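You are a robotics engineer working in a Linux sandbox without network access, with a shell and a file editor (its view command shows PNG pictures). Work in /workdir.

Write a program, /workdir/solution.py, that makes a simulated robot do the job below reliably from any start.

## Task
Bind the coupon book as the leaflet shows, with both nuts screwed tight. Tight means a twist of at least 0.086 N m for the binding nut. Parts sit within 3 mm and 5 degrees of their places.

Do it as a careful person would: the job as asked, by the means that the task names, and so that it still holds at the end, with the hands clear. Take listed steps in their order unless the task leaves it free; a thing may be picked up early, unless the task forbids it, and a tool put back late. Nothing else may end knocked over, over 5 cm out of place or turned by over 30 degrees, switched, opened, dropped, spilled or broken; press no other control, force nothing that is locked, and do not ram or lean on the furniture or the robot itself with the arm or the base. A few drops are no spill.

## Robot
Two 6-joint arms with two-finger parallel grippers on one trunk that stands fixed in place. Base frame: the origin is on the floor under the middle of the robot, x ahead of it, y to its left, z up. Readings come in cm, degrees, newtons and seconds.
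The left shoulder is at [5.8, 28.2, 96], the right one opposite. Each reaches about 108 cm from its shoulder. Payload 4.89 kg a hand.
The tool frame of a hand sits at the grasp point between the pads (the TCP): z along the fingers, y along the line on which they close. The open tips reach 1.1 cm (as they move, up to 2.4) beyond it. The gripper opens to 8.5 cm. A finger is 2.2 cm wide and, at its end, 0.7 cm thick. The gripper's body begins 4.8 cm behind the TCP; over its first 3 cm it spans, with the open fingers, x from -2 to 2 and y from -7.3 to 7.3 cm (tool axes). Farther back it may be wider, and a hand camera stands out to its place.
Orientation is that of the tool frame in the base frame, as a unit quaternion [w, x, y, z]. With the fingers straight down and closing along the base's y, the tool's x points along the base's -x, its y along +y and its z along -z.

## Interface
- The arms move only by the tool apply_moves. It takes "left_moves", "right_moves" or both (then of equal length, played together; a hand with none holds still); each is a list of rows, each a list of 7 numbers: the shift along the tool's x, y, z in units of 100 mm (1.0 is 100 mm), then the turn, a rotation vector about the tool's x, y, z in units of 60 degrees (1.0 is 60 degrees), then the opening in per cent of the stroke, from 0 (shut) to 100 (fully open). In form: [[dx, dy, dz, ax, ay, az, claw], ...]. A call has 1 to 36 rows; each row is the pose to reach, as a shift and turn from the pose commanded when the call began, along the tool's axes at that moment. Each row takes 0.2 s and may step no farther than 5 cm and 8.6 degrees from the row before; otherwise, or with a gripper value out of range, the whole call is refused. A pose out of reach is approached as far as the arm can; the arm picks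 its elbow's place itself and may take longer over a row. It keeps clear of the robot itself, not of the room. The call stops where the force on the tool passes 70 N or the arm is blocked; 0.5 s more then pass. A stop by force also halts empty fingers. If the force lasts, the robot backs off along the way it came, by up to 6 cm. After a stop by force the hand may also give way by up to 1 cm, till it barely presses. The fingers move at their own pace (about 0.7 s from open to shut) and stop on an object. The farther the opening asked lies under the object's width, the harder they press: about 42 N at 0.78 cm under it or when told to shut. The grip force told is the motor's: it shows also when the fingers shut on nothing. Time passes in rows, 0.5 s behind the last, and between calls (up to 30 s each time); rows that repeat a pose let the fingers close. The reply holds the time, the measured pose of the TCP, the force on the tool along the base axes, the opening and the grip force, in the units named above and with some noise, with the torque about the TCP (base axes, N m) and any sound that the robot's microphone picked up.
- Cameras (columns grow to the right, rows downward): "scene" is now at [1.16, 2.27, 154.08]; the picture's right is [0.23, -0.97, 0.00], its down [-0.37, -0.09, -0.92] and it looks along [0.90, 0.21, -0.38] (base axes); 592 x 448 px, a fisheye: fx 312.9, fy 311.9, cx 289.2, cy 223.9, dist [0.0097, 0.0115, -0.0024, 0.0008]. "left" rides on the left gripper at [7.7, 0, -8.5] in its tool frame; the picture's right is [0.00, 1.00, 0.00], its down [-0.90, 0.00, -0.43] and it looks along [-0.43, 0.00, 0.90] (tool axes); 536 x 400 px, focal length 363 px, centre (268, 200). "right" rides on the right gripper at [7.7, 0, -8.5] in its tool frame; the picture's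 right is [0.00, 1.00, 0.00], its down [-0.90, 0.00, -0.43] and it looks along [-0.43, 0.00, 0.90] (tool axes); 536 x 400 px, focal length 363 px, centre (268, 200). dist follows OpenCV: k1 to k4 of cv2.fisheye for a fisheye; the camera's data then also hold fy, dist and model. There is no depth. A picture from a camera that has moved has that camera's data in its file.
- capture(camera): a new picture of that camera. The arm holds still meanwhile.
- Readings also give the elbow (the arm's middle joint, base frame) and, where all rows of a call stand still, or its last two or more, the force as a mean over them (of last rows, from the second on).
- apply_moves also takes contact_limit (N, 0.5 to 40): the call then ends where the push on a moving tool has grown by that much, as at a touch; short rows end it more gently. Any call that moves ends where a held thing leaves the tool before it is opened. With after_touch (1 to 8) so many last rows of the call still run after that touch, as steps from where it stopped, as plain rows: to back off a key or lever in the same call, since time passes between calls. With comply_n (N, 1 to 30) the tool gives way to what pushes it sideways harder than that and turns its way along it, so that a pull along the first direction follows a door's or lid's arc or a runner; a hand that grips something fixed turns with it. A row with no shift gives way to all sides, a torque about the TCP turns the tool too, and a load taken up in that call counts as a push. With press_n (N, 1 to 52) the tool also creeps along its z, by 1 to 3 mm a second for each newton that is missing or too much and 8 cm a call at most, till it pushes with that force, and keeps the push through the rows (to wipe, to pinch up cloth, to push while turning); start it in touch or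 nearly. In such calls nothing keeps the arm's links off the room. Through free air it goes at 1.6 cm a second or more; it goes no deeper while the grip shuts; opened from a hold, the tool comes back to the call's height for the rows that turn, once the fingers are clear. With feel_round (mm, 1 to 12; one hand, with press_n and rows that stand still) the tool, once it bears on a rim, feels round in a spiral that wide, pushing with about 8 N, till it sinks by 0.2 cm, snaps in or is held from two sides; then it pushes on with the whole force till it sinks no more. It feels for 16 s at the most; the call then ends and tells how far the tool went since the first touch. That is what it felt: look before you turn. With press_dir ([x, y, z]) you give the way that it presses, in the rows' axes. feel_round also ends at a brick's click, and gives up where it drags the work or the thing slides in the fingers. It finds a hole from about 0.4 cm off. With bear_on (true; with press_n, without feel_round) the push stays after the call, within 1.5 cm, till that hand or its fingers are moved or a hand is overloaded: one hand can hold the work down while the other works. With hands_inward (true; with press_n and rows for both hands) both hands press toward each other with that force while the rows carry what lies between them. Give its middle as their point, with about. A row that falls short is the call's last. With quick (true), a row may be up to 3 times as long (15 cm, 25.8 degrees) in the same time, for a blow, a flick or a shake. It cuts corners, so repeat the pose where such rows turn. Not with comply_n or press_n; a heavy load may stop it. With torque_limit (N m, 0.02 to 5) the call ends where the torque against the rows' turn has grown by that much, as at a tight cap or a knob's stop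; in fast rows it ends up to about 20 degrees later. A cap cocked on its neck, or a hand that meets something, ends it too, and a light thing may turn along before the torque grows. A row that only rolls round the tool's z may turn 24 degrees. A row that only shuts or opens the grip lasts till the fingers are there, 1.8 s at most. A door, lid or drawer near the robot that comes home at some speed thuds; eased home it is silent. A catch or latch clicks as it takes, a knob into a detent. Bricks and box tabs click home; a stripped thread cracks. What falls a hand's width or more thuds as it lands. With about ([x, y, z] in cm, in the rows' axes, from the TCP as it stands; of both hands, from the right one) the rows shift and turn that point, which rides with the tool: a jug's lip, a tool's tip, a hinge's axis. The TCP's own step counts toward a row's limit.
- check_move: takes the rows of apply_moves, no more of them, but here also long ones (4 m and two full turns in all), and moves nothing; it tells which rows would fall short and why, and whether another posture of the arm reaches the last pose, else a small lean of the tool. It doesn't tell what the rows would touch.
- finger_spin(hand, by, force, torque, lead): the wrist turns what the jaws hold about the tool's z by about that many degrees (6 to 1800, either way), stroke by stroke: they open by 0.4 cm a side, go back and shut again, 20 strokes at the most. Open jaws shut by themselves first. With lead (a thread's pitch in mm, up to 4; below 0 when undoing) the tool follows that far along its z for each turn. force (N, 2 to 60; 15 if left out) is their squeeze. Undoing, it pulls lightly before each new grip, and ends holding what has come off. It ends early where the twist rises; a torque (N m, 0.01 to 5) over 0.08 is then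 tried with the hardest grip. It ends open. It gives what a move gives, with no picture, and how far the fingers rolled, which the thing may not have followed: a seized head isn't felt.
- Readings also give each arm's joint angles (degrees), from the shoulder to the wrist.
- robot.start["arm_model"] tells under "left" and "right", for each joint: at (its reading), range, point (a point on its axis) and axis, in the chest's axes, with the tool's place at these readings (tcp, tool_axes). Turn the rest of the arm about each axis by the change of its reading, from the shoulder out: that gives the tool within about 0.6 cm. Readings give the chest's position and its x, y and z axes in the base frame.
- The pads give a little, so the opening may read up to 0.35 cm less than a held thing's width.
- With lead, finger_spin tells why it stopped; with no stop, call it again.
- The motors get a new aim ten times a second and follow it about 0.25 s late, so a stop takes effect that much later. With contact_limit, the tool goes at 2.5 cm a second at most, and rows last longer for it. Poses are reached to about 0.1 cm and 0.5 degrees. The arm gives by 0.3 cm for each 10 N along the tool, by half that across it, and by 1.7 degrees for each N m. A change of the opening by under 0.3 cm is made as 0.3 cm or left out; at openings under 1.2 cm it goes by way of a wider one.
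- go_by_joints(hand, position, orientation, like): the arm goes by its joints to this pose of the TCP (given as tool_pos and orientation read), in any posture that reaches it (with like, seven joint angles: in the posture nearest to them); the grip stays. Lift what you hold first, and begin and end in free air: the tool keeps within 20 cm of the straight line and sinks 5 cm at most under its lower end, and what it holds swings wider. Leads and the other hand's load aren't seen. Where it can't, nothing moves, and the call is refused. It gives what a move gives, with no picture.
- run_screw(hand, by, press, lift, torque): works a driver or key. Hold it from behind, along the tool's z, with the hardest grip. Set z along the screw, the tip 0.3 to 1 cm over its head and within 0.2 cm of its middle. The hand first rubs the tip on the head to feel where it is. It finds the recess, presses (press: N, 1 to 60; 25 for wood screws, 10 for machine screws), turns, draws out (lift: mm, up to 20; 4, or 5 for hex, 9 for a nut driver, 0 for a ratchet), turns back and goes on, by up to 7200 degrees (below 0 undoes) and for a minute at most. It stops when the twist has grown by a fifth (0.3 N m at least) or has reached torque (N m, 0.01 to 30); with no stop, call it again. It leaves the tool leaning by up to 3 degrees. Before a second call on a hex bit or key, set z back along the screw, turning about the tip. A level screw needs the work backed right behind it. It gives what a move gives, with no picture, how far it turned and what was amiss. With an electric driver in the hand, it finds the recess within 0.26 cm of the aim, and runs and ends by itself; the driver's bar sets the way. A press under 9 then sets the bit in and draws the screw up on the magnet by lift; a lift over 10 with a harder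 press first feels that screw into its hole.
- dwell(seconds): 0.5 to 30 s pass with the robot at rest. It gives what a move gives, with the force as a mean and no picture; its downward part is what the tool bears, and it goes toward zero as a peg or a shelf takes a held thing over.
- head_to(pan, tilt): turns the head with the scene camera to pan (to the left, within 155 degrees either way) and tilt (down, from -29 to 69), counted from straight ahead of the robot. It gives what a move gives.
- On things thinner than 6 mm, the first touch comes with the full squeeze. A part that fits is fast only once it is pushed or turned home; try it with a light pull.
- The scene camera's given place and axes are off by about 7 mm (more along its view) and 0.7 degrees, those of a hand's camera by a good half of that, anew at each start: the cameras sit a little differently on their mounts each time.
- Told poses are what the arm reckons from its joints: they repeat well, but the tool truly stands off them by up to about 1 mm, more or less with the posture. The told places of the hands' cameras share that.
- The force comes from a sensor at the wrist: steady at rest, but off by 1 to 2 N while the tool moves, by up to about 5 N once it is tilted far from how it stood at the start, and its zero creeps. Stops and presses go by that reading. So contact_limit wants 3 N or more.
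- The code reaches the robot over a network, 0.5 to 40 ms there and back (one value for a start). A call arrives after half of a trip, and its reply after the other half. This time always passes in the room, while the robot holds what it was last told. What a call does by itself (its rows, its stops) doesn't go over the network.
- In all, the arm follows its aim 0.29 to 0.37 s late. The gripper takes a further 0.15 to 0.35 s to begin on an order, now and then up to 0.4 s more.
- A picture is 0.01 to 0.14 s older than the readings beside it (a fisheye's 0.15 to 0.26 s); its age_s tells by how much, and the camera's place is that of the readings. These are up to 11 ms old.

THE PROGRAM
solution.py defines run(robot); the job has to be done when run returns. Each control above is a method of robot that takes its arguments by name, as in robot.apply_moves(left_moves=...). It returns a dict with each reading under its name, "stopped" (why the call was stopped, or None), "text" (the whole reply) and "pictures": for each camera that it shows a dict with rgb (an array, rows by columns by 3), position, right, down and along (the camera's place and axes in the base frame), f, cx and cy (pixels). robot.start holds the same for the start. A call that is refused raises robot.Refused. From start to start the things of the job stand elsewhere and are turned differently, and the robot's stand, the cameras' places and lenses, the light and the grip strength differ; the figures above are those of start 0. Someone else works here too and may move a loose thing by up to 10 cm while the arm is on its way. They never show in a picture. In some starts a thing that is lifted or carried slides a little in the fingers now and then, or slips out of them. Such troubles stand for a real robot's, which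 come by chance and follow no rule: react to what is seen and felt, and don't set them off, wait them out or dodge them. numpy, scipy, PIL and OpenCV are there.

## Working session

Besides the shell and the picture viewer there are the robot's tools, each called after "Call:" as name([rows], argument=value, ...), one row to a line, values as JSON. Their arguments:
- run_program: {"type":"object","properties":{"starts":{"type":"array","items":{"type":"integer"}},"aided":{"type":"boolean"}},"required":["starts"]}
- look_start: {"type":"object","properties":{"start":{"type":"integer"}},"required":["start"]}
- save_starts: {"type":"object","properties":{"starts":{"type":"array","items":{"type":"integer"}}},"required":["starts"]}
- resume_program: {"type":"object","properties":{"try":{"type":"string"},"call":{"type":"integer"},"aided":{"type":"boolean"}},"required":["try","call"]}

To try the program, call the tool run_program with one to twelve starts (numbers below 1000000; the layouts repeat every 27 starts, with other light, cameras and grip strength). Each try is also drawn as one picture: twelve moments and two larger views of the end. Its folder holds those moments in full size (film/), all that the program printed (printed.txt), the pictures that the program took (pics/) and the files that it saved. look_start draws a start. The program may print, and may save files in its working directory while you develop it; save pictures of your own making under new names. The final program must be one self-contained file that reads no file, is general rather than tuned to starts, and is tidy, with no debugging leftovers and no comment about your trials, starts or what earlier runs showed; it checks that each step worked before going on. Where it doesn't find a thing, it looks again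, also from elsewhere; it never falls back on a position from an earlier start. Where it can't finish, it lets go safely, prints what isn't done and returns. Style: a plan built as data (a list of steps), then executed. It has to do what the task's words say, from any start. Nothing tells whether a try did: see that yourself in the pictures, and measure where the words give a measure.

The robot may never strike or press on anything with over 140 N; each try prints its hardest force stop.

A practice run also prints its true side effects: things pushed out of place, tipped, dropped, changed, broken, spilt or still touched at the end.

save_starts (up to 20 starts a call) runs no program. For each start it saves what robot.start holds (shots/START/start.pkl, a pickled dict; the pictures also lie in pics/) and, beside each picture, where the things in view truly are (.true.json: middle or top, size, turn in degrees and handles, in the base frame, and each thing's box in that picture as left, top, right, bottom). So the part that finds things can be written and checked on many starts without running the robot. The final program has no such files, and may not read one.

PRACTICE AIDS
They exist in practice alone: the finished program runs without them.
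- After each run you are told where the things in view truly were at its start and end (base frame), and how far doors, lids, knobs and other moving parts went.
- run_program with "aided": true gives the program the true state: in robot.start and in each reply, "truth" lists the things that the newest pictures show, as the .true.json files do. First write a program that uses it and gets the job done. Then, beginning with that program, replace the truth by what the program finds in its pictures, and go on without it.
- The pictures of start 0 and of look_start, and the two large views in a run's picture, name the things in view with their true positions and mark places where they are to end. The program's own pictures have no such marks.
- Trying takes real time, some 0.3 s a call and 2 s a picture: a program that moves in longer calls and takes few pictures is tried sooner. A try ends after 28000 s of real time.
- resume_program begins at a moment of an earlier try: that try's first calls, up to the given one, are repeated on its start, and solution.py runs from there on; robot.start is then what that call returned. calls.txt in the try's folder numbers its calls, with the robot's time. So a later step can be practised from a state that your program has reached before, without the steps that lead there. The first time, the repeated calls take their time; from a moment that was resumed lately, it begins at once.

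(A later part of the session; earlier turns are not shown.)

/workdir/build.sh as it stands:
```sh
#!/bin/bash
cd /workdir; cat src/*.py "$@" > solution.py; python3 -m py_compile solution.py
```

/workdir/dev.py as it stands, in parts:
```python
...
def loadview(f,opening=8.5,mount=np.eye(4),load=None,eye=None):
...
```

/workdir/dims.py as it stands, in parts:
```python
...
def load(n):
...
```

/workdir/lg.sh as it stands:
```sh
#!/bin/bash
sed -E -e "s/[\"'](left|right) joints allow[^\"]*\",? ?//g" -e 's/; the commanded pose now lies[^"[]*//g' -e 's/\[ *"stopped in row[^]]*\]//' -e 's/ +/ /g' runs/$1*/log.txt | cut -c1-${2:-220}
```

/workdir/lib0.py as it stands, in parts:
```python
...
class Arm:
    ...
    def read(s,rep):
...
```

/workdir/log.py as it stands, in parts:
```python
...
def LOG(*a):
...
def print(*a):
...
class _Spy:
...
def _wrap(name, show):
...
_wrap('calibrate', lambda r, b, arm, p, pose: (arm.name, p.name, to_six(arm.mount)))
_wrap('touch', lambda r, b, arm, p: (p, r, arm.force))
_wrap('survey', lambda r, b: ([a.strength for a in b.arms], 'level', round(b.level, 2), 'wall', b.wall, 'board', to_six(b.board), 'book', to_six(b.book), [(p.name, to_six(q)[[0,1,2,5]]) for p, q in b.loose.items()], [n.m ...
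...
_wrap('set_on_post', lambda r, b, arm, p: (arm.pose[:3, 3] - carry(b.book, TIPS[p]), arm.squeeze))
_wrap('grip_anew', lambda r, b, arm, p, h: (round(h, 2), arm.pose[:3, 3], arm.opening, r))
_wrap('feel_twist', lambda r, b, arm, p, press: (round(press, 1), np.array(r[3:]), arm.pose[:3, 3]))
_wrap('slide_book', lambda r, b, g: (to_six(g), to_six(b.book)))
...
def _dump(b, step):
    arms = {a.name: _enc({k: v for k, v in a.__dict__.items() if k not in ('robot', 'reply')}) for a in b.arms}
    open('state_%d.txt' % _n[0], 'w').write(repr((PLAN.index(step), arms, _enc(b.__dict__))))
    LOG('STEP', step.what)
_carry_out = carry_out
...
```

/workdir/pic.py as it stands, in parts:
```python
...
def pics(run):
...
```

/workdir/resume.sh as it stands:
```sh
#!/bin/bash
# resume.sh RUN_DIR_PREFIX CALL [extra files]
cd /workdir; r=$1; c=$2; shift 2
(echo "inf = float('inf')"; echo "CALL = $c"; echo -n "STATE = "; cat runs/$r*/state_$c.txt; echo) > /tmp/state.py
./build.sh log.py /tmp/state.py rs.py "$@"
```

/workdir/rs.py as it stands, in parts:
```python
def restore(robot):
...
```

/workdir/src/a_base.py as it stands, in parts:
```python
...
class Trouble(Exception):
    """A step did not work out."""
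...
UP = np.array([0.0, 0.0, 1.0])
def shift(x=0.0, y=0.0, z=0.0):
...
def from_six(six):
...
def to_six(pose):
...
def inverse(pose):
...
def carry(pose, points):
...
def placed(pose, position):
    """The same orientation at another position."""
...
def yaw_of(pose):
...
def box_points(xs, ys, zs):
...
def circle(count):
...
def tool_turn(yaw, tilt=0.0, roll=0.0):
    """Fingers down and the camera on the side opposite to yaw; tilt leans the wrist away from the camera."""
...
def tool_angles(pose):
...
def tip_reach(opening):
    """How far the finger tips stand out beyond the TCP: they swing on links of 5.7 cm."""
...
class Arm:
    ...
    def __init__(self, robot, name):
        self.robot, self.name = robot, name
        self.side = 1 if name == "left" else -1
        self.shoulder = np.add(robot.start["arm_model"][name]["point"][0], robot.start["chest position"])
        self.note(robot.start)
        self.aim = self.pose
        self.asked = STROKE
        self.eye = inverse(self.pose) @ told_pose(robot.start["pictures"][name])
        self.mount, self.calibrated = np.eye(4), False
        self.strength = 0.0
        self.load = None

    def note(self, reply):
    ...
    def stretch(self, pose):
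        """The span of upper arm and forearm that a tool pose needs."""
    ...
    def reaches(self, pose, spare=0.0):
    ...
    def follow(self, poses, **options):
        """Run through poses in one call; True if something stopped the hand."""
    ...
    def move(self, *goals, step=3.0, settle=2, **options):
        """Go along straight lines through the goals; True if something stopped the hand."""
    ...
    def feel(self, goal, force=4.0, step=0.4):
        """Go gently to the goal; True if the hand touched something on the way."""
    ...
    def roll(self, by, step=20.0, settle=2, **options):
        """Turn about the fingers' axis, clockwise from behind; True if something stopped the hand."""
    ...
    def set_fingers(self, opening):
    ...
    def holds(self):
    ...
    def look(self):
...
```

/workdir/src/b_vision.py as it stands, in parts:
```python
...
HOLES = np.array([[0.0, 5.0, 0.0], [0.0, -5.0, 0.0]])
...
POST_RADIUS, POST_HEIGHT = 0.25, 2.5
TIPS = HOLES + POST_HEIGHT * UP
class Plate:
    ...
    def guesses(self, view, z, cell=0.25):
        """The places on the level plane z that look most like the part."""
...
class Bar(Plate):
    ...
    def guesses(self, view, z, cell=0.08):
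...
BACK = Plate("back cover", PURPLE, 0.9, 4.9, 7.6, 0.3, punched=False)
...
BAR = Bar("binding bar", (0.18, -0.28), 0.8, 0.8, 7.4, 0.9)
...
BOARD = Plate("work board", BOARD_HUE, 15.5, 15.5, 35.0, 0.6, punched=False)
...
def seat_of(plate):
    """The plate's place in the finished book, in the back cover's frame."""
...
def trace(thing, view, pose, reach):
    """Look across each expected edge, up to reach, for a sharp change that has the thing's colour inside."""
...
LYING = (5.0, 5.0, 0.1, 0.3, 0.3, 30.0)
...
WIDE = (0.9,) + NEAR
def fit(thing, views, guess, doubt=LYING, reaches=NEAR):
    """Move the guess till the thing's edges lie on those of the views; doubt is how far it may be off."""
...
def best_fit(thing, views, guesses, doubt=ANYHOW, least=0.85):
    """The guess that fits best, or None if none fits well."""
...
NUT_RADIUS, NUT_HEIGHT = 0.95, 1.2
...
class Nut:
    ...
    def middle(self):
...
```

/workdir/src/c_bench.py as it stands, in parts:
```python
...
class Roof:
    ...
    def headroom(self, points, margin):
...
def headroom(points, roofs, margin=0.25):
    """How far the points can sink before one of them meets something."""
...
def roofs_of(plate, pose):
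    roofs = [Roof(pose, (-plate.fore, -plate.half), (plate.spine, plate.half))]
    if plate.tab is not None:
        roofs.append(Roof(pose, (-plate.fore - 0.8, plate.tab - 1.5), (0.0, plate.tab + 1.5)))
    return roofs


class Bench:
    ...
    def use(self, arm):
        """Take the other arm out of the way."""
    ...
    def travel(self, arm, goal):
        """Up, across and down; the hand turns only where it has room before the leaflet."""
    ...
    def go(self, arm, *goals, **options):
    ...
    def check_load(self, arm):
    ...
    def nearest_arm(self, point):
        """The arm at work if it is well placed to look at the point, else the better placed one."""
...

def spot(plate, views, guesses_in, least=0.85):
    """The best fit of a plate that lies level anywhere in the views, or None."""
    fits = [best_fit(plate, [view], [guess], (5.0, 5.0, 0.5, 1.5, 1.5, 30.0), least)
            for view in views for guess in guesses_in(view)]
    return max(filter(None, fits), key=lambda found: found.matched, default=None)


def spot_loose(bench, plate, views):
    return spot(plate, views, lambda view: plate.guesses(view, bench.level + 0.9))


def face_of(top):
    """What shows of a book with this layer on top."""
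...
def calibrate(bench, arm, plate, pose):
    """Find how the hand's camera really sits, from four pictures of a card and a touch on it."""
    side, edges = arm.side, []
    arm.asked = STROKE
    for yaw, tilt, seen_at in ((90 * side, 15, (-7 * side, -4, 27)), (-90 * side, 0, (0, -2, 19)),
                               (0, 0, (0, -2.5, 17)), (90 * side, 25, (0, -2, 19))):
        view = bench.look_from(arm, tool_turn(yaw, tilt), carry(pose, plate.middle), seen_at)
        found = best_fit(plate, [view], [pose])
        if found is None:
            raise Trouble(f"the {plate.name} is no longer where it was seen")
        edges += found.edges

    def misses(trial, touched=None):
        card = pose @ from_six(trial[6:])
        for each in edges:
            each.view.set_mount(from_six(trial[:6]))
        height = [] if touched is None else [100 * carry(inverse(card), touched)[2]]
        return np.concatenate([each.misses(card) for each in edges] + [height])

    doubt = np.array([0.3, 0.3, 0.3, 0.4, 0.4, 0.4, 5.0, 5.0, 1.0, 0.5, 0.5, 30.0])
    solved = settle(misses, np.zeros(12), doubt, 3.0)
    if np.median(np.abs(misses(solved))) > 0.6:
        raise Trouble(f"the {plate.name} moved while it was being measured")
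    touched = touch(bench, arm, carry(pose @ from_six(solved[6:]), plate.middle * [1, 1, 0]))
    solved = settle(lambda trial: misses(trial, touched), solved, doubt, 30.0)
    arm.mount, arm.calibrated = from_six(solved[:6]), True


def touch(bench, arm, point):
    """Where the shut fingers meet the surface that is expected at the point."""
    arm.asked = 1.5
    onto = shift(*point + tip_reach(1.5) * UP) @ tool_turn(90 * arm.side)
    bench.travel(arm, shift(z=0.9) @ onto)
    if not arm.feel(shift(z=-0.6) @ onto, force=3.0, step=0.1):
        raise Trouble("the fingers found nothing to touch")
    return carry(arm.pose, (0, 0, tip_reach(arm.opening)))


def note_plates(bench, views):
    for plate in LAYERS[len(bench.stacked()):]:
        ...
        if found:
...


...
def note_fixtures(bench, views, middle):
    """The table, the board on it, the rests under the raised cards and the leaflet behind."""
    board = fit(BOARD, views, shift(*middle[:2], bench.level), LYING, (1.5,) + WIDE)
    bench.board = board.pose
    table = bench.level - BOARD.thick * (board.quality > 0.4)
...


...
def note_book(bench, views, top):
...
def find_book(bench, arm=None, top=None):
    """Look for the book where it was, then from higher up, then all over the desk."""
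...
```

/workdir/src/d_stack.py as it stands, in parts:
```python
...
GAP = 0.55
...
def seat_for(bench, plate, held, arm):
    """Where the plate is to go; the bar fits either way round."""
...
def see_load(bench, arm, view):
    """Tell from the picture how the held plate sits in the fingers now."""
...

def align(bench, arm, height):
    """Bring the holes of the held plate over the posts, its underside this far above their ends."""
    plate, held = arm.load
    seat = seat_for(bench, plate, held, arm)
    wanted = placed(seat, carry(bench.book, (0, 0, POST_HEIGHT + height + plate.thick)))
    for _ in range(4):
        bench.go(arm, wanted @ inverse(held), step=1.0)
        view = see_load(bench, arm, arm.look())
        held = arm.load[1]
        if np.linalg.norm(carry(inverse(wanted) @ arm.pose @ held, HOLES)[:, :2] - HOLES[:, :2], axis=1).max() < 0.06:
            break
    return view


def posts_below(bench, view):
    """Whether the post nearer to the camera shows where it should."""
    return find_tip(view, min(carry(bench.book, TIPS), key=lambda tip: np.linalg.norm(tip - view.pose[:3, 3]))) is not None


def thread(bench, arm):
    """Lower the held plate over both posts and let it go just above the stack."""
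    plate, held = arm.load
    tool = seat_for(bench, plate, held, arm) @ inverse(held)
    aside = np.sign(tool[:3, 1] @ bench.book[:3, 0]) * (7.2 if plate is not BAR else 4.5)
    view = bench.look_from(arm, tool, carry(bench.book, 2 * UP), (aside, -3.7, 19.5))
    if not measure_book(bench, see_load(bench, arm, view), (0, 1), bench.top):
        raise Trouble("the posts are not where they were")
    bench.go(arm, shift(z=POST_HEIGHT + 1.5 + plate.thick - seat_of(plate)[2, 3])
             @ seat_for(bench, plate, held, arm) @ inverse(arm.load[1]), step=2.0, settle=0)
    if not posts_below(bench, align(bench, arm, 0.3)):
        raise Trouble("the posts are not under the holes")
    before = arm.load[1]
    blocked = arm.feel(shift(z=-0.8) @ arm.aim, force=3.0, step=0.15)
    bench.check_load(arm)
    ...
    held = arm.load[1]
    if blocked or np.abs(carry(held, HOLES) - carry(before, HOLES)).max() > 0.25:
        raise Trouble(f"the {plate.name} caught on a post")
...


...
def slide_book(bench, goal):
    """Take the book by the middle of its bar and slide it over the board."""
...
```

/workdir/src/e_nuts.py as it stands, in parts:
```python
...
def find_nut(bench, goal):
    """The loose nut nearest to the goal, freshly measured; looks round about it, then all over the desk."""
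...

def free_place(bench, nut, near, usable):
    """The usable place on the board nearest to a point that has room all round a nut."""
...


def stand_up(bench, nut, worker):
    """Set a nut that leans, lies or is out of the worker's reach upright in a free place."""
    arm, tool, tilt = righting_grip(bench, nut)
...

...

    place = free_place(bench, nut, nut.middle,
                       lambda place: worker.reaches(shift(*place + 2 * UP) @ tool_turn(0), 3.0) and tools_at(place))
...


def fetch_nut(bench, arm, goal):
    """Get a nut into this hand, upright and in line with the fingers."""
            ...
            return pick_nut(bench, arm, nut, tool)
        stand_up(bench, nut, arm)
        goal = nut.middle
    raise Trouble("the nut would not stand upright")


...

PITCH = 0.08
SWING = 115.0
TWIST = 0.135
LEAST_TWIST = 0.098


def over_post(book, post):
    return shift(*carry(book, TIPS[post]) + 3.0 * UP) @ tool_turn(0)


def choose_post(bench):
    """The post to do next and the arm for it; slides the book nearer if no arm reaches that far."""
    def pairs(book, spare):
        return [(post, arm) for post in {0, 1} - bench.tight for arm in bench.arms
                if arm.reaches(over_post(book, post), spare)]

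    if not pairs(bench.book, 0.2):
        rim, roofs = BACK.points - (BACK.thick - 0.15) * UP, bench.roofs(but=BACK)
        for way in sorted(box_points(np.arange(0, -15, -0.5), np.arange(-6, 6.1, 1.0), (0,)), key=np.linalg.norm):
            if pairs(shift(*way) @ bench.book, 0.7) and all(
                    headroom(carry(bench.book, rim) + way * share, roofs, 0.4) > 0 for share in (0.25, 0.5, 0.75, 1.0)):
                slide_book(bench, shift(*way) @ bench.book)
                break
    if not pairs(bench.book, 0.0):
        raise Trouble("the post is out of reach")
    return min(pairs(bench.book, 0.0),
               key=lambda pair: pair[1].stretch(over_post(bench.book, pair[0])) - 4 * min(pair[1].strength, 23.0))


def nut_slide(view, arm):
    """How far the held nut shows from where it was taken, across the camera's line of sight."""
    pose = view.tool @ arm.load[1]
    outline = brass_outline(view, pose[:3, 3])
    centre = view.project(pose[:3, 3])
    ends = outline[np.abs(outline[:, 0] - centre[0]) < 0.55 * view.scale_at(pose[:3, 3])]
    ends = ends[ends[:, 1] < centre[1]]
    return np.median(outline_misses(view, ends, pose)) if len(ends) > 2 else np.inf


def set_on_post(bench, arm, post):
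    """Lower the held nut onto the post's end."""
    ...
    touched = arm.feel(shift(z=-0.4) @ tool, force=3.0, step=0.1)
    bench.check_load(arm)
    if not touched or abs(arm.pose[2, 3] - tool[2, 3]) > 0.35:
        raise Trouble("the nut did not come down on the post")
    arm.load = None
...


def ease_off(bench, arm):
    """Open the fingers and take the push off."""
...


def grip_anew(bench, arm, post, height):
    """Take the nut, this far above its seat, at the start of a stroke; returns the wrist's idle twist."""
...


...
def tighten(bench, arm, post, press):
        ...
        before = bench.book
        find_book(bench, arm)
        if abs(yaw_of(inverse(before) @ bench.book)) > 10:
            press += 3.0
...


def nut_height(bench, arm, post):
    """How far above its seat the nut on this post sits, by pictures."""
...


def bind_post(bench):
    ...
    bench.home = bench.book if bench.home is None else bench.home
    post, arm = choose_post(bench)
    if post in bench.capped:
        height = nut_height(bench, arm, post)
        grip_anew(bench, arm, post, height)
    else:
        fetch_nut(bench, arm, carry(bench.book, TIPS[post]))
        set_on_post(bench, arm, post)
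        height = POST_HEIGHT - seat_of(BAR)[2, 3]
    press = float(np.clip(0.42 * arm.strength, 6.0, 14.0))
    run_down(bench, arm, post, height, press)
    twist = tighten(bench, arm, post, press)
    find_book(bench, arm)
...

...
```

```bash
cd /workdir && cat > x6.py <<'E'
def tr(rep):
    T=rep['truth']; T=T['things'] if isinstance(T,dict) else T
    nuts=[t for t in T if 'nut' in t['name'] and t['centre'][2]>77]; n=nuts[0]; bk=[t for t in T if 'bar' in t['name']][0]
    return int((n['yaw']-bk['yaw']+180)%360-180), int(bk['yaw'])
def run(robot):
    robot=_Spy(robot); b,_=restore(robot); L,R=b.arms; R.note(robot.dwell(seconds=.5)); R.aim=R.pose; b.active=R
    b.book=from_six([85.75,-14.94,74.9,0,0,-.35]); b.capped={1}; b.nuts=[]
    print('touch',touch(b,R,carry(b.book@seat_of(BAR),(0,0,0))) if 0 else '')
    R.asked=0; onto=shift(*carry(b.book@seat_of(BAR),(0,0,tip_reach(0))))@tool_turn(0)
    b.travel(R,shift(z=.9)@onto); R.feel(shift(z=-.6)@onto,force=3,step=.1); print('bar top',R.pose[2,3]-tip_reach(0),R.force)
    for P,h in ((6,0.0),(6,0.2),(9.6,0.0),(9.6,0.2),(4,0.0)):
        z=grip_anew(b,R,1,h); R.look()
        R.follow([R.aim]*5,press_n=P); z0=R.pose[2,3]
        out=[]
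        for k in range(14):
            R.roll(5.,settle=3,press_n=P); out.append('%.2f/%.2f/%d:%d'%(R.moment[2]-z,R.pose[2,3]-z0,R.opening*100-100,tr(R.reply)[0]))
        print('P',P,h,'z0 %.2f'%z0,' '.join(out),'book',tr(R.reply)[1])
        ease_off(b,R)
    R.move(shift(z=5)@R.aim)
E
./resume.sh 022_start69 177 x6.py
```

```text
(no output)
```

Call:
resume_program(try="022_start69", call=255, aided=true)

```text
start 69: the program ran to its end; ended at 612 s after 109 calls; force stops 0; side effects: none; picture: runs/023_start69/film.png
truly, at the start (base frame, cm): blue coupon middle [81.3, 6.7, 75.6], turned -90.0 degrees; green coupon middle [72.4, -36.3, 75.6], turned -90.0 degrees; yellow coupon middle [72.5, 6.7, 75.6], turned -90.0 degrees; pink coupon middle [81.2, -36.3, 75.6], turned -90.0 degrees; front cover middle [90.5, 6.7, 75.6], turned -90.0 degrees; binding bar middle [93.7, -33.9, 75.0], turned -168.0 degrees; binding nut middle [66.9, -10.9, 74.9], turned 71.0 degrees; binding nut middle [93.7, -22.4, 75.2], turned -99.0 degrees; back cover middle [83.7, -14.8, 76.0], turned -90.0 degrees; brown work board middle [83.7, -14.8, 74.7], turned -90.0 degrees
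truly, at the end (base frame, cm): blue coupon middle [87.5, -15.1, 75.0], turned -135.0 degrees; green coupon middle [87.6, -15.0, 75.2], turned -135.0 degrees; yellow coupon middle [87.6, -15.1, 75.4], turned -136.0 degrees; front cover middle [87.9, -15.4, 75.8], turned -136.0 degrees; binding bar middle [89.1, -16.6, 76.4], turned 44.0 degrees; binding nut middle [66.9, -10.9, 74.9], turned 71.0 degrees; binding nut middle [85.5, -20.1, 77.5], turned 72.0 degrees; back cover middle [87.7, -15.1, 76.0], turned -135.0 degrees; brown work board middle [83.7, -14.8, 74.7], turned -90.0 degrees; coupon book leaflet middle [113.7, -14.1, 87.3], turned -87.0 degrees
178 touch 
180 bar top 76.8462888904675 [ 0.6 -0.2  1.1]
199 P 6 0.0 z0 79.78 0.05/0.00/88:64 0.03/0.00/88:59 0.07/0.00/88:54 -0.04/0.05/83:53 0.05/0.10/76:53 0.06/0.10/76:52 0.07/0.10/76:48 0.03/0.10/76:47 0.06/0.10/76:44 0.08/0.11/81:41 0.08/0.11/81:40 0.07/0.10/81:40 0.07/0.10/76:40 0.11/0.10/76:39 book 87
220 P 6 0.2 z0 80.00 0.10/-0.01/76:39 0.11/-0.03/81:38 0.08/-0.04/81:39 0.07/-0.06/81:39 0.08/-0.08/76:39 0.07/-0.10/76:38 0.11/-0.09/76:37 0.10/-0.08/81:37 0.00/-0.08/81:36 0.06/-0.08/76:36 0.11/-0.09/76:36 0.10/-0.10/81:36 0.10/-0.11/81:36 0.08/-0.13/81:36 book 80
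241 P 9.6 0.0 z0 79.87 0.07/0.02/81:35 0.06/0.02/76:35 0.08/0.01/76:35 0.07/0.01/81:35 0.07/-0.02/81:35 0.10/-0.04/81:35 0.10/-0.03/76:34 0.12/-0.01/81:34 0.08/0.01/81:34 0.10/0.03/81:34 0.06/0.04/81:33 0.06/0.03/76:33 0.07/0.02/76:33 0.08/0.01/81:33 book 78
262 P 9.6 0.2 z0 80.01 0.08/-0.03/81:32 0.07/-0.05/81:32 0.01/-0.08/76:32 0.08/-0.09/76:32 0.08/-0.12/81:32 0.08/-0.14/81:31 0.10/-0.15/76:31 0.11/-0.14/76:31 0.10/-0.13/81:31 0.08/-0.10/81:30 0.10/-0.11/81:30 0.07/-0.11/76:30 0.08/-0.12/76:30 0.07/-0.14/81:30 book 78
283 P 4 0.0 z0 79.83 0.10/0.01/81:30 0.01/0.04/81:30 0.10/0.05/81:30 0.10/0.08/81:30 0.07/0.09/81:29 -0.01/0.10/76:29 0.14/0.09/76:29 0.10/0.09/76:29 0.11/0.09/76:29 0.08/0.09/81:29 0.08/0.08/81:28 0.07/0.08/81:28 0.01/0.07/81:28 -0.01/0.07/81:28 book 44
```

```bash
cd /workdir && python3 - <<'E'
s=open('x6.py').read()
a=s.index("    print('touch'")
s=s[:a]+'''    bar=76.85
    for P,h in ((9.6,-0.15),(9.6,-0.15),(7,-0.15),(7,-0.25),(12,-0.15)):
        z=grip_anew(b,R,1,h); R.look()
        R.follow([R.aim]*4,press_n=P)
        out=['start %.2f'%(R.pose[2,3]-tip_reach(R.opening)-bar)]
        for k in range(14):
            R.roll(5.,settle=2,press_n=P); gap=R.pose[2,3]-tip_reach(R.opening)-bar
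            out.append('%.2f/%.2f/%d:%d'%(R.moment[2]-z,gap,R.opening*100-100,tr(R.reply)[0]))
            if gap<0.03 or R.moment[2]-z>0.21: break
        print('P',P,h,' '.join(out),'book',tr(R.reply)[1])
        ease_off(b,R)
    R.move(shift(z=5)@R.aim)
'''
open('x6.py','w').write(s)
E
./resume.sh 022_start69 177 x6.py
```

```text
(no output)
```

Call:
resume_program(try="022_start69", call=255, aided=true)

```text
start 69: the program ran to its end; ended at 564 s after 87 calls; force stops 0; side effects: none; picture: runs/024_start69/film.png
truly, at the start (base frame, cm): blue coupon middle [81.3, 6.7, 75.6], turned -90.0 degrees; green coupon middle [72.4, -36.3, 75.6], turned -90.0 degrees; yellow coupon middle [72.5, 6.7, 75.6], turned -90.0 degrees; pink coupon middle [81.2, -36.3, 75.6], turned -90.0 degrees; front cover middle [90.5, 6.7, 75.6], turned -90.0 degrees; binding bar middle [93.7, -33.9, 75.0], turned -168.0 degrees; binding nut middle [66.9, -10.9, 74.9], turned 71.0 degrees; binding nut middle [93.7, -22.4, 75.2], turned -99.0 degrees; back cover middle [83.7, -14.8, 76.0], turned -90.0 degrees; brown work board middle [83.7, -14.8, 74.7], turned -90.0 degrees
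truly, at the end (base frame, cm): blue coupon middle [85.4, -14.6, 75.0], turned -110.0 degrees; green coupon middle [85.4, -14.6, 75.2], turned -110.0 degrees; yellow coupon middle [85.5, -14.6, 75.4], turned -111.0 degrees; pink coupon middle [85.5, -14.6, 75.6], turned -111.0 degrees; front cover middle [85.9, -14.7, 75.8], turned -111.0 degrees; binding bar middle [87.4, -15.3, 76.4], turned 69.0 degrees; binding nut middle [85.7, -20.0, 77.5], turned 96.0 degrees; back cover middle [85.6, -14.6, 76.0], turned -110.0 degrees; brown work board middle [83.7, -14.8, 74.7], turned -90.0 degrees; coupon book leaflet middle [113.7, -14.1, 87.3], turned -87.0 degrees
197 P 9.6 -0.15 start 0.38 0.07/0.38/88:65 0.10/0.38/88:60 0.07/0.35/88:58 0.05/0.28/83:58 0.02/0.23/83:58 0.01/0.18/81:58 0.07/0.13/81:58 0.11/0.13/81:55 0.09/0.12/81:50 0.11/0.09/76:47 0.12/0.08/76:42 0.12/0.07/76:40 0.13/0.06/76:36 0.14/0.06/81:34 book 86
212 P 9.6 -0.15 start 0.37 0.05/0.32/83:33 0.02/0.28/81:33 0.00/0.23/81:33 0.10/0.19/81:33 0.15/0.15/76:32 0.16/0.13/81:31 0.05/0.06/83:31 0.13/0.01/83:31 book 83
231 P 7 -0.15 start 0.37 0.10/0.35/88:31 0.07/0.32/83:31 0.06/0.29/81:31 0.01/0.27/76:31 0.12/0.25/81:31 0.15/0.23/81:31 0.18/0.20/76:30 0.17/0.18/81:30 0.15/0.17/83:29 0.12/0.14/88:29 0.11/0.07/88:29 0.08/0.03/88:29 book 76
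248 P 7 -0.25 start 0.27 0.16/0.26/83:29 0.13/0.23/88:28 0.11/0.21/88:28 0.05/0.17/83:28 0.04/0.14/83:28 0.02/0.12/81:28 0.06/0.07/76:28 0.13/0.05/76:28 0.18/0.04/81:28 0.15/-0.00/81:28 book 69
261 P 12 -0.15 start 0.40 0.17/0.33/81:27 0.15/0.29/83:27 0.13/0.20/88:27 0.09/0.14/88:27 0.05/0.08/83:27 0.01/-0.00/83:27 book 69
```

```bash
cd /workdir && python3 - <<'E'
def sub(f, old, new, count=1):
    s=open(f).read(); assert old in s, (f, old); open(f,'w').write(s.replace(old,new,count))
def between(f, a, b, new):
    s=open(f).read(); i=s.index(a); j=s.index(b,i) if b else len(s); open(f,'w').write(s[:i]+new+s[j:])
A,B,C,D,N,Z=['src/'+x for x in ('a_base.py','b_vision.py','c_bench.py','d_stack.py','e_nuts.py','z_plan.py')]

between(C,'def spot(plate','def spot_loose','''def spot(plate, views, guesses_in, least=0.85):
    """The best fit of a plate that lies level anywhere in the views and shows an edge on every side, or None."""
    def whole(found):
        edges = trace(plate, found.edges[0].view, found.pose, 0.3)
        return len(edges.points) > (least - 0.05) * edges.sought

    fits = [best_fit(plate, [view], [guess], (5.0, 5.0, 0.5, 1.5, 1.5, 30.0), least)
            for view in views for guess in guesses_in(view)]
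    return max(filter(whole, filter(None, fits)), key=lambda found: found.matched, default=None)


''')
sub(C,'''        found = best_fit(plate, [view], [pose])
        if found is None:''','''        found = best_fit(plate, [view], [pose] + plate.guesses(view, pose[2, 3]))
        if found is None or np.linalg.norm(found.pose[:2, 3] - pose[:2, 3]) > 3.0:''')
sub(C,'''    touched = touch(bench, arm, carry(pose @ from_six(solved[6:]), plate.middle * [1, 1, 0]))
''','''    arm.asked = 1.5
    touched = touch(bench, arm, carry(pose @ from_six(solved[6:]), plate.middle * [1, 1, 0]), 90 * side)
''')
between(C,'def touch(','def note_plates','''def touch(bench, arm, point, yaw):
    """Where the finger tips meet the surface that is expected at the point."""
    onto = shift(*point + tip_reach(arm.asked) * UP) @ tool_turn(yaw)
    bench.travel(arm, shift(z=0.9) @ onto)
    if not arm.feel(shift(z=-0.6) @ onto, force=3.0, step=0.1):
        raise Trouble("the fingers found nothing to touch")
    return carry(arm.pose, (0, 0, tip_reach(arm.opening)))


''')
sub(C,'''    board = fit(BOARD, views, shift(*middle[:2], bench.level), LYING, (1.5,) + WIDE)
''','''    spread = np.vstack([middle] + [carry(pose, plate.outline) for plate, pose in bench.loose.items() if plate is not BAR])
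    board = max((fit(BOARD, views, shift(*guess[:2], bench.level), LYING, (reach,) + WIDE)
                 for guess, reach in ((middle, 1.5), ((spread.min(axis=0) + spread.max(axis=0)) / 2, 3.0))),
                key=lambda found: found.matched)
''')

between(D,'def align(','def thread(','''def align(bench, arm, height):
    """Bring the holes of the held plate over the posts, its underside this far above their ends."""
    plate, held = arm.load
    seat = seat_for(bench, plate, held, arm)
    wanted = placed(seat, carry(bench.book, (0, 0, POST_HEIGHT + height + plate.thick)))
    for _ in range(3):
        bench.go(arm, wanted @ inverse(held), step=1.0)
        see_load(bench, arm, arm.look())
        held = arm.load[1]
        if np.linalg.norm(carry(inverse(wanted) @ arm.pose @ held, HOLES)[:, :2] - HOLES[:, :2], axis=1).max() < 0.06:
            return


def stir_down(arm, goal):
    """Sink to the goal, stirring lightly where the rim of a hole comes to rest on a post; False if it stays up."""
    for radius in (0.12, 0.2):
        if not arm.feel(goal, force=3.0, step=0.15):
            return True
        if not arm.holds():
            return False
        sinking = arm.pose[2, 3] - goal[2, 3] - np.linspace(0.05, 0.2, 17)
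        ways = np.vstack([circle(8), circle(8), np.zeros(3)]) * radius + sinking[:, None] * UP
        arm.follow([shift(*way) @ goal for way in ways], contact_limit=8.0)
    return not arm.feel(goal, force=3.0, step=0.15)


''')
between(D,'    if not posts_below(','    bench.check_load(arm)\n    see_load(bench, arm, arm.look())\n    held','''    align(bench, arm, 0.3)
    before = arm.load[1]
    entered = stir_down(arm, shift(z=-0.8) @ arm.aim)
''')
sub(D,'    if blocked or np.abs','    if not entered or np.abs')

sub(N,'def stand_up(bench, nut, worker):\n    """Set a nut that leans, lies or is out of the worker\'s reach upright in a free place."""',
      'def stand_up(bench, nut, worker, near):\n    """Set a nut upright in a free place near a point, where the working arm can take it."""')
sub(N,'free_place(bench, nut, nut.middle,','free_place(bench, nut, near,')
sub(N,'        stand_up(bench, nut, arm)\n','        stand_up(bench, nut, arm, nut.middle)\n')
between(N,'PITCH = 0.08','def nut_slide','''PITCH = 0.08
SWING = 115.0
RING_GRIP = 0.35
TWIST = 0.13
LEAST_TWIST = 0.092


def over_post(book, post):
    return shift(*carry(book, TIPS[post]) + 3.0 * UP) @ tool_turn(0)


def arms_for(bench, book, post, spare):
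    return [arm for arm in bench.arms if arm.reaches(over_post(book, post), spare)]


def before_book(bench):
    return carry(bench.book, BACK.middle) - [4.0, 0.0, 0.0]


def bring_nearer(bench, posts):
    """Slide the book till these posts are within reach, or else clear a nut out of its way."""
    rim, roofs = carry(bench.book, BACK.points - BACK.thick / 2 * UP), bench.roofs(but=BACK)
    for way in sorted(box_points(np.arange(0, -15, -0.5), np.arange(-6, 6.1, 1.0), (0,)), key=np.linalg.norm):
        goal = shift(*way) @ bench.book
        if all(arms_for(bench, goal, post, 1.0) for post in posts) and all(
                headroom(rim + way * share, roofs, 0.4) > 0 for share in (0.25, 0.5, 0.75, 1.0)):
            return slide_book(bench, goal)
    nut = find_nut(bench, before_book(bench))
    stand_up(bench, nut, bench.nearest_arm(nut.middle), before_book(bench) - [12.0, 0.0, 0.0])


def choose_post(bench):
    """The post to do next and the arm for it: the nearer arm, unless its grip is the weaker and weak."""
    posts = sorted({0, 1} - bench.tight)
    for _ in range(4):
        for post in posts:
            arms = arms_for(bench, bench.book, post, 0.2)
            if arms:
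                return post, min(arms, key=lambda arm: arm.stretch(over_post(bench.book, post)) - 4 * min(arm.strength, 23))
        bring_nearer(bench, posts)
    raise Trouble("the post is out of reach")


''')
between(N,'def grip_anew(','def nut_height','''def grip_anew(bench, arm, tips, yaw=SWING):
    """Take the nut with the finger tips level with this point on its axis; returns the wrist's idle twist."""
    tool = shift(*tips + tip_reach(2 * NUT_RADIUS) * UP) @ tool_turn(yaw)
    arm.asked = 2 * (NUT_RADIUS + GAP)
    if np.linalg.norm(arm.aim[:3, 3] - tool[:3, 3]) > 2.0:
        bench.travel(bench.use(arm), shift(z=1.5) @ tool)
    elif abs(tool_angles(arm.aim)[0] - yaw) > 5:
        arm.roll(tool_angles(arm.aim)[0] - yaw, settle=0)
    idle = arm.moment[2]
    if arm.move(tool, step=0.5, contact_limit=8.0):
        raise Trouble("the fingers met something beside the nut")
    idle = (idle + arm.moment[2]) / 2
    arm.set_fingers(0.0)
    if abs(arm.opening - 2 * NUT_RADIUS) > 0.25:
        raise Trouble("the nut is not on the post")
    return idle


def run_down(bench, arm, foot, height, press):
    """Turn the nut, stroke by stroke, till it bears on the bar; the press keeps the book from turning with it."""
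    for _ in range(int(height / PITCH * 360 / (2 * SWING)) + 3):
        if not arm.holds():
            grip_anew(bench, arm, foot + (height + RING_GRIP + 0.1) * UP)
        arm.follow([arm.aim] * 4, press_n=press)
        stopped = arm.roll(2 * SWING, step=12.0, press_n=press, torque_limit=0.07)
        height = max(height - PITCH * (SWING - tool_angles(arm.pose)[0]) / 360, 0.0)
        ease_off(bench, arm)
        if stopped and height < 0.15:
            return


def feel_twist(bench, arm, foot, yaw, press):
    """Turn the nut by its knurled ring in small steps; returns the greatest twist felt and the fingers' clearance.

    The stroke ends before slipping fingers reach the bar, whose drag would be felt as twist.
    """
    idle, twists = grip_anew(bench, arm, foot + RING_GRIP * UP, yaw), [0.0] * 3
    arm.follow([arm.aim] * 4, press_n=press)
    greatest, clear = 0.0, True
    while clear and greatest < TWIST and len(twists) < 19:
        arm.roll(5.0, press_n=press)
        clear = arm.pose[2, 3] - tip_reach(arm.opening) > foot[2] + 0.06
        twists.append(arm.moment[2] - idle)
        greatest = max(greatest, clear * np.mean(twists[-3:]))
    ease_off(bench, arm)
    return greatest, clear


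def tighten(bench, arm, foot, press):
    """Returns the twist reached; weak fingers slip short of the full one and work the nut on in several strokes."""
    foot = np.r_[foot[:2], touch(bench, arm, foot, (yaw_of(bench.book) + 90) % 180 - 90)[2]]
    arm.move(shift(z=1.2) @ arm.aim, settle=0)
    reached, needed = 0.0, TWIST
    for _ in range(12):
        yaw = tool_angles(arm.aim)[0]
        twist, clear = feel_twist(bench, arm, foot, yaw if yaw > -45 else SWING, press)
        reached = max(reached, twist)
        if reached >= needed:
            return reached
        if reached > 0.07:
            needed = max(needed - 0.008, LEAST_TWIST)
        if clear and twist > 0.05:
            press = min(press + 1.5, 16.0)
    raise Trouble("the nut does not get tight")


''')
between(N,'    post, arm = choose_post(bench)','    find_book(bench, arm)\n    if nut_height','''    post, arm = choose_post(bench)
    if post in bench.capped:
        height = nut_height(bench, arm, post)
    else:
        fetch_nut(bench, arm, before_book(bench))
        set_on_post(bench, arm, post)
        height = POST_HEIGHT - seat_of(BAR)[2, 3]
    foot, press = carry(bench.book @ seat_of(BAR), HOLES[post]), float(np.clip(0.42 * arm.strength, 7.0, 12.0))
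    run_down(bench, arm, foot, height, press)
    twist = tighten(bench, arm, foot, press)
''')
sub(N,'def ease_off(bench, arm):','def ease_off(arm):')
sub(N,'ease_off(bench, arm)','ease_off(arm)',9)

L='log.py'
sub(L,"lambda r, b, arm, p, press: (round(press, 1), np.array(r[3:]), arm.pose[:3, 3]))","lambda r, b, arm, f, y, press: (round(press, 1), r, ' '.join(_steps), _steps.clear()))")
sub(L,"_wrap('grip_anew', lambda r, b, arm, p, h: (round(h, 2), arm.pose[:3, 3], arm.opening, r))","_wrap('grip_anew', lambda r, b, arm, t, y=0: (t, arm.pose[:3, 3], arm.opening, round(r, 3)))\n_wrap('stir_down', lambda r, arm, g: (r, arm.pose[:3, 3] - g[:3, 3]))\n_steps = []")
sub(L,"lambda r, b, arm, p: (p, r, arm.force))","lambda r, b, arm, p, y: (p, r, arm.force))")
sub(L,"    return r\nArm.roll","    if k.get('press_n') and by < 6: _steps.append('%.2f/%.2f/%d' % (s.moment[2], s.pose[2, 3] - tip_reach(s.opening) - 76.9, s.opening * 100 - 100))\n    return r\nArm.roll")
sub(L,"LOG('STEP', step.what)","LOG('STEP', step.what, b.active.reply.get('time'))")
E
./build.sh log.py && cat > t6.py <<'E'
from dev import *
import pic,sys,re
for run in sys.argv[1:]:
    d,calls,fs=pic.pics(run); m=dict(zip(calls,fs)); s=int(d.split('start')[1])
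    mo={'left':np.eye(4),'right':np.eye(4)}
    for l in open(d+'/log.txt'):
        if ' calibrate ' in l: mo[l.split()[2]]=from_six([float(x) for x in l[l.index('[')+1:l.index(']')].split()])
    class B: pass
    b=B(); b.level=74.5; b.top=BACK; b.loose={}; b.stacked=lambda:[BACK]
    views=[loadview(m[c],8.5,mo['left' if 'left' in m[c] else 'right']) for c in calls[:6]]
    t=time.time(); note_book(b,views,BACK); note_plates(b,views); mid=carry(b.book,BACK.middle); note_fixtures(b,views,mid); b1=b.board
    note_fixtures(b,views,mid+[6,7,0])
    print(run,mid,[p.name[:3] for p in b.loose],to_six(b1)[:3],to_six(b.board)[:3],round(b.wall,1),'%.1f'%(time.time()-t))
E
python3 t6.py 022_start59 022_start54 022_start60 022_start61 022_start69 022_start80 017
```

```text
022_start59 [88.73  0.   74.58] ['blu', 'gre', 'yel', 'pin', 'fro', 'bin'] [88.63  0.01 74.42] [88.63  0.01 74.42] 108.8 7.9
022_start54 [ 78.74 -14.93  74.58] ['blu', 'gre', 'yel', 'pin', 'fro', 'bin'] [ 79.   -14.62  74.52] [ 79.   -14.62  74.53] 99.9 9.8
022_start60 [83.72  0.3  74.74] ['blu', 'gre', 'yel', 'pin', 'fro', 'bin'] [83.72  0.35 74.53] [83.72  0.35 74.53] 103.9 9.2
022_start61 [78.75 -4.89 74.66] ['blu', 'gre', 'yel', 'pin', 'fro', 'bin'] [78.82 -4.86 74.4 ] [78.82 -4.86 74.4 ] 98.9 10.6
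022_start69 [ 83.71 -14.88  74.71] ['blu', 'gre', 'yel', 'pin', 'fro', 'bin'] [ 83.73 -14.78  74.49] [ 83.73 -14.78  74.49] 103.5 7.7
022_start80 [88.73 -4.87 74.77] ['blu', 'gre', 'yel', 'pin', 'fro', 'bin'] [88.6  -4.85 74.47] [88.6  -4.85 74.47] 108.5 9.0
017 [78.83 -4.65 74.7 ] ['blu', 'gre', 'yel', 'pin', 'fro', 'bin'] [78.79 -4.84 74.54] [78.79 -4.84 74.54] 97.6 9.6
```

```bash
cd /workdir && ls && wc -l src/*.py solution.py && cat build.sh && cat src/a_base.py
```

```text
__pycache__
build.sh
cal4.npy
cam.py
colstat.py
dev.py
dims.py
kin.py
lg.sh
lib0.py
log.py
mont.py
pic.py
pics
rb.py
resume.sh
rs.py
runs
shots
solution.py
src
st.py
start0
t1.py
t2.py
t3.py
t4.py
t5.py
t6.py
tab.py
v
x1.py
x2.py
x3.py
x4.py
x5.py
x6.py
   243 src/a_base.py
   455 src/b_vision.py
   353 src/c_bench.py
   245 src/d_stack.py
   336 src/e_nuts.py
    55 src/z_plan.py
  1767 solution.py
  3454 total
#!/bin/bash
cd /workdir; cat src/*.py "$@" > solution.py; python3 -m py_compile solution.py
"""Bind the coupon book: stack the leaves on the posts, add the bar, screw both nuts tight.

Lengths are in cm, angles in degrees, poses are 4 x 4 matrices in the base frame.
"""
from contextlib import suppress
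from dataclasses import dataclass
from itertools import combinations, product

import cv2
import numpy as np
from scipy.ndimage import map_coordinates
from scipy.optimize import least_squares
from scipy.spatial import ConvexHull
from scipy.spatial.transform import Rotation


class Trouble(Exception):
    """A step did not work out."""


# ---------------------------------------------------------------- geometry

UP = np.array([0.0, 0.0, 1.0])


def shift(x=0.0, y=0.0, z=0.0):
    pose = np.eye(4)
    pose[:3, 3] = x, y, z
    return pose


def turn(x=0.0, y=0.0, z=0.0):
    pose = np.eye(4)
    pose[:3, :3] = Rotation.from_rotvec([x, y, z], degrees=True).as_matrix()
    return pose


def from_six(six):
    return shift(*six[:3]) @ turn(*six[3:])


def to_six(pose):
    return np.r_[pose[:3, 3], Rotation.from_matrix(pose[:3, :3]).as_rotvec(degrees=True)]


def inverse(pose):
    return np.linalg.inv(pose)


def carry(pose, points):
    return np.asarray(points, float) @ pose[:3, :3].T + pose[:3, 3]


def placed(pose, position):
    """The same orientation at another position."""
    return shift(*(position - pose[:3, 3])) @ pose


def unit(vectors):
    return vectors / np.maximum(np.linalg.norm(vectors, axis=-1, keepdims=True), 1e-9)


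def angle_between(a, b):
    return np.degrees(np.arccos(np.clip(unit(a) @ unit(b), -1, 1)))


def swing(a, b):
    """The least turn that takes direction a to direction b."""
    return turn(*unit(np.cross(a, b)) * angle_between(a, b))


def yaw_of(pose):
    return np.degrees(np.arctan2(pose[1, 0], pose[0, 0]))


def slope_of(pose):
    return angle_between(pose[:3, 2], UP)


def levelled(pose, z):
    return shift(pose[0, 3], pose[1, 3], z) @ turn(z=yaw_of(pose))


def box_points(xs, ys, zs):
    return np.array(list(product(xs, ys, zs)), float)


def circle(count):
    angles = np.arange(count) * 2 * np.pi / count
    return np.column_stack([np.cos(angles), np.sin(angles), 0 * angles])


# ---------------------------------------------------------------- the arms

DOWN = turn(y=180)
STROKE = 8.55
FULL_STRETCH = 81.0
WRIST_LENGTH = 24.2
GIVE = 0.03


def tool_turn(yaw, tilt=0.0, roll=0.0):
    """Fingers down and the camera on the side opposite to yaw; tilt leans the wrist away from the camera."""
    return turn(z=yaw) @ turn(roll, tilt) @ DOWN


def tool_angles(pose):
    lean = swing(-UP, pose[:3, 2])
    yaw = yaw_of(inverse(lean) @ pose @ DOWN)
    roll, tilt = to_six(turn(z=-yaw) @ lean @ turn(z=yaw))[3:5]
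    return np.array([yaw, tilt, roll])


def tip_reach(opening):
    """How far the finger tips stand out beyond the TCP: they swing on links of 5.7 cm."""
    sine = 0.643 - (8.5 - opening) / 11.4
    return 1.13 + 5.7 * (np.sqrt(1 - sine ** 2) - 0.766)


def finger_points(opening):
    """Points on the finger whose pad lies on the +y side of the tool."""
    pad, tip = opening / 2, tip_reach(opening)
    across = np.linspace(-1.1, 1.1, 5)
    return np.vstack([box_points(across, (pad, pad + 0.7), (tip, tip - 0.6, tip - 1.2)),
                      box_points(across, (pad, pad + 1.3), (tip - 1.8, tip - 2.7)),
                      box_points((-1.5, 1.5), (pad, pad + 2.2), (tip - 3.7,)),
                      box_points((-2.0, 2.0), (pad, pad + 3.1), (-4.8,))])


def hand_points(opening):
    finger = finger_points(opening)
    body = box_points((-3.8, 0, 3.8), (-6.0, 0, 6.0), (-7.8, -14.0))
    camera = box_points((6.0, 10.0), (-2.5, 2.5), (-7.3, -11.0))
    return np.vstack([finger, finger * [1, -1, 1], body, camera])


class Arm:
    """One arm, moved by poses in the base frame."""

    def __init__(self, robot, name):
        self.robot, self.name = robot, name
        self.side = 1 if name == "left" else -1
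        self.shoulder = np.add(robot.start["arm_model"][name]["point"][0], robot.start["chest position"])
        self.note(robot.start)
        self.aim = self.pose
        self.asked = STROKE
        self.eye = inverse(self.pose) @ told_pose(robot.start["pictures"][name])
        self.mount, self.calibrated = np.eye(4), False
        self.strength = 0.0
        self.load = None

    def note(self, reply):
        w, x, y, z = reply[self.name + "_orientation"]
        self.pose = shift(*reply[self.name + "_tool_pos"])
        self.pose[:3, :3] = Rotation.from_quat([x, y, z, w]).as_matrix()
        self.opening = reply[self.name + "_grip_width"]
        self.squeeze = reply[self.name + "_grasp_force"]
        self.force = np.array(reply[self.name + "_wrist_force"])
        self.moment = np.array(reply[self.name + "_moment"])
        self.reply = reply

    def stretch(self, pose):
        """The span of upper arm and forearm that a tool pose needs."""
        wrist = pose[:3, 3] - WRIST_LENGTH * pose[:3, 2] - self.shoulder
        heading = np.arctan2(wrist[1], wrist[0]) + self.side * np.arcsin(13.3 / np.hypot(*wrist[:2]))
        across = np.array([-np.sin(heading), np.cos(heading), 0.0])
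        span = wrist - 10.0 * unit(np.cross(pose[:3, 2], across))
        return np.linalg.norm(span - across * (span @ across))

    def reaches(self, pose, spare=0.0):
        return self.stretch(pose) <= FULL_STRETCH - spare and abs(tool_angles(pose)[0]) < 136

    def drawn_in(self, pose):
        """The pose itself, or the nearest one toward the shoulder that the arm can reach."""
        while self.stretch(pose) > FULL_STRETCH + 0.4:
            pose = shift(*0.3 * unit((self.shoulder - pose[:3, 3]) * [1, 1, 0])) @ pose
        return pose

    def follow(self, poses, **options):
        """Run through poses in one call; True if something stopped the hand."""
        claw = float(np.clip(100 * self.asked / STROKE, 0, 100))
        rows = [(to_six(inverse(self.aim) @ pose) / [10, 10, 10, 60, 60, 60]).tolist() + [claw]
                for pose in poses]
        try:
            self.note(self.robot.apply_moves(**{self.name + "_moves": rows}, **options))
        except self.robot.Refused as refusal:
            self.aim = self.pose
            raise Trouble(f"a move was refused: {refusal}") from refusal
        stopped = self.reply["stopped"] is not None
        off = to_six(inverse(poses[-1]) @ self.pose)
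        unloaded = np.linalg.norm(self.force) < 3
        if options.get("press_n") and not stopped:
            self.aim = self.pose @ shift(z=GIVE * options["press_n"])
        elif stopped or np.linalg.norm(off[:3]) > (0.2 if unloaded else 1.0):
            self.aim = self.pose
        else:
            self.aim = poses[-1] @ from_six(off * 0.3 * unloaded)
        return stopped

    def line(self, start, goal, step):
        angles = tool_angles(start)
        way, turning = goal[:3, 3] - start[:3, 3], tool_angles(goal) - angles
        count = int(max(np.linalg.norm(way) / step, np.abs(turning).sum() / 7.5)) + 1
        return [self.drawn_in(shift(*start[:3, 3] + way * t) @ tool_turn(*angles + turning * t))
                for t in np.arange(1, count + 1) / count]

    def move(self, *goals, step=3.0, settle=2, **options):
        """Go along straight lines through the goals; True if something stopped the hand."""
        poses = []
        for goal in goals:
            start = poses[-1] if poses else self.aim
            if goal is goals[-1] or not np.allclose(goal, start, atol=0.01):
                poses += self.line(start, goal, step)
        poses += poses[-1:] * settle
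        for first in range(0, len(poses), 22):
            if self.follow(poses[first:first + 22], **options):
                return True
        return False

    def feel(self, goal, force=4.0, step=0.4):
        """Go gently to the goal; True if the hand touched something on the way."""
        return self.move(goal, step=step, contact_limit=force)

    def roll(self, by, step=20.0, settle=2, **options):
        """Turn about the fingers' axis, clockwise from behind; True if something stopped the hand."""
        angles = np.linspace(0, by, int(abs(by) / step) + 2)[1:].tolist() + [by] * settle
        return self.follow([self.aim @ turn(z=angle) for angle in angles], **options)

    def set_fingers(self, opening):
        self.asked = min(opening, STROKE)
        self.follow([self.aim] * 4)

    def holds(self):
        return self.opening > max(self.asked + 0.2, 1.0) and self.squeeze > 5

    def aimed(self, orientation, point, seen_at):
        """The tool pose with this orientation whose camera has the point at seen_at (right, down, along)."""
        orientation = placed(orientation, np.zeros(3))
        return placed(orientation, point - carry(orientation @ self.eye @ self.mount, seen_at))

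    def look(self):
        picture = self.robot.capture(camera=self.name)["pictures"][self.name]
        return View(picture, self.mount, self.pose, self.opening, self.load)
```

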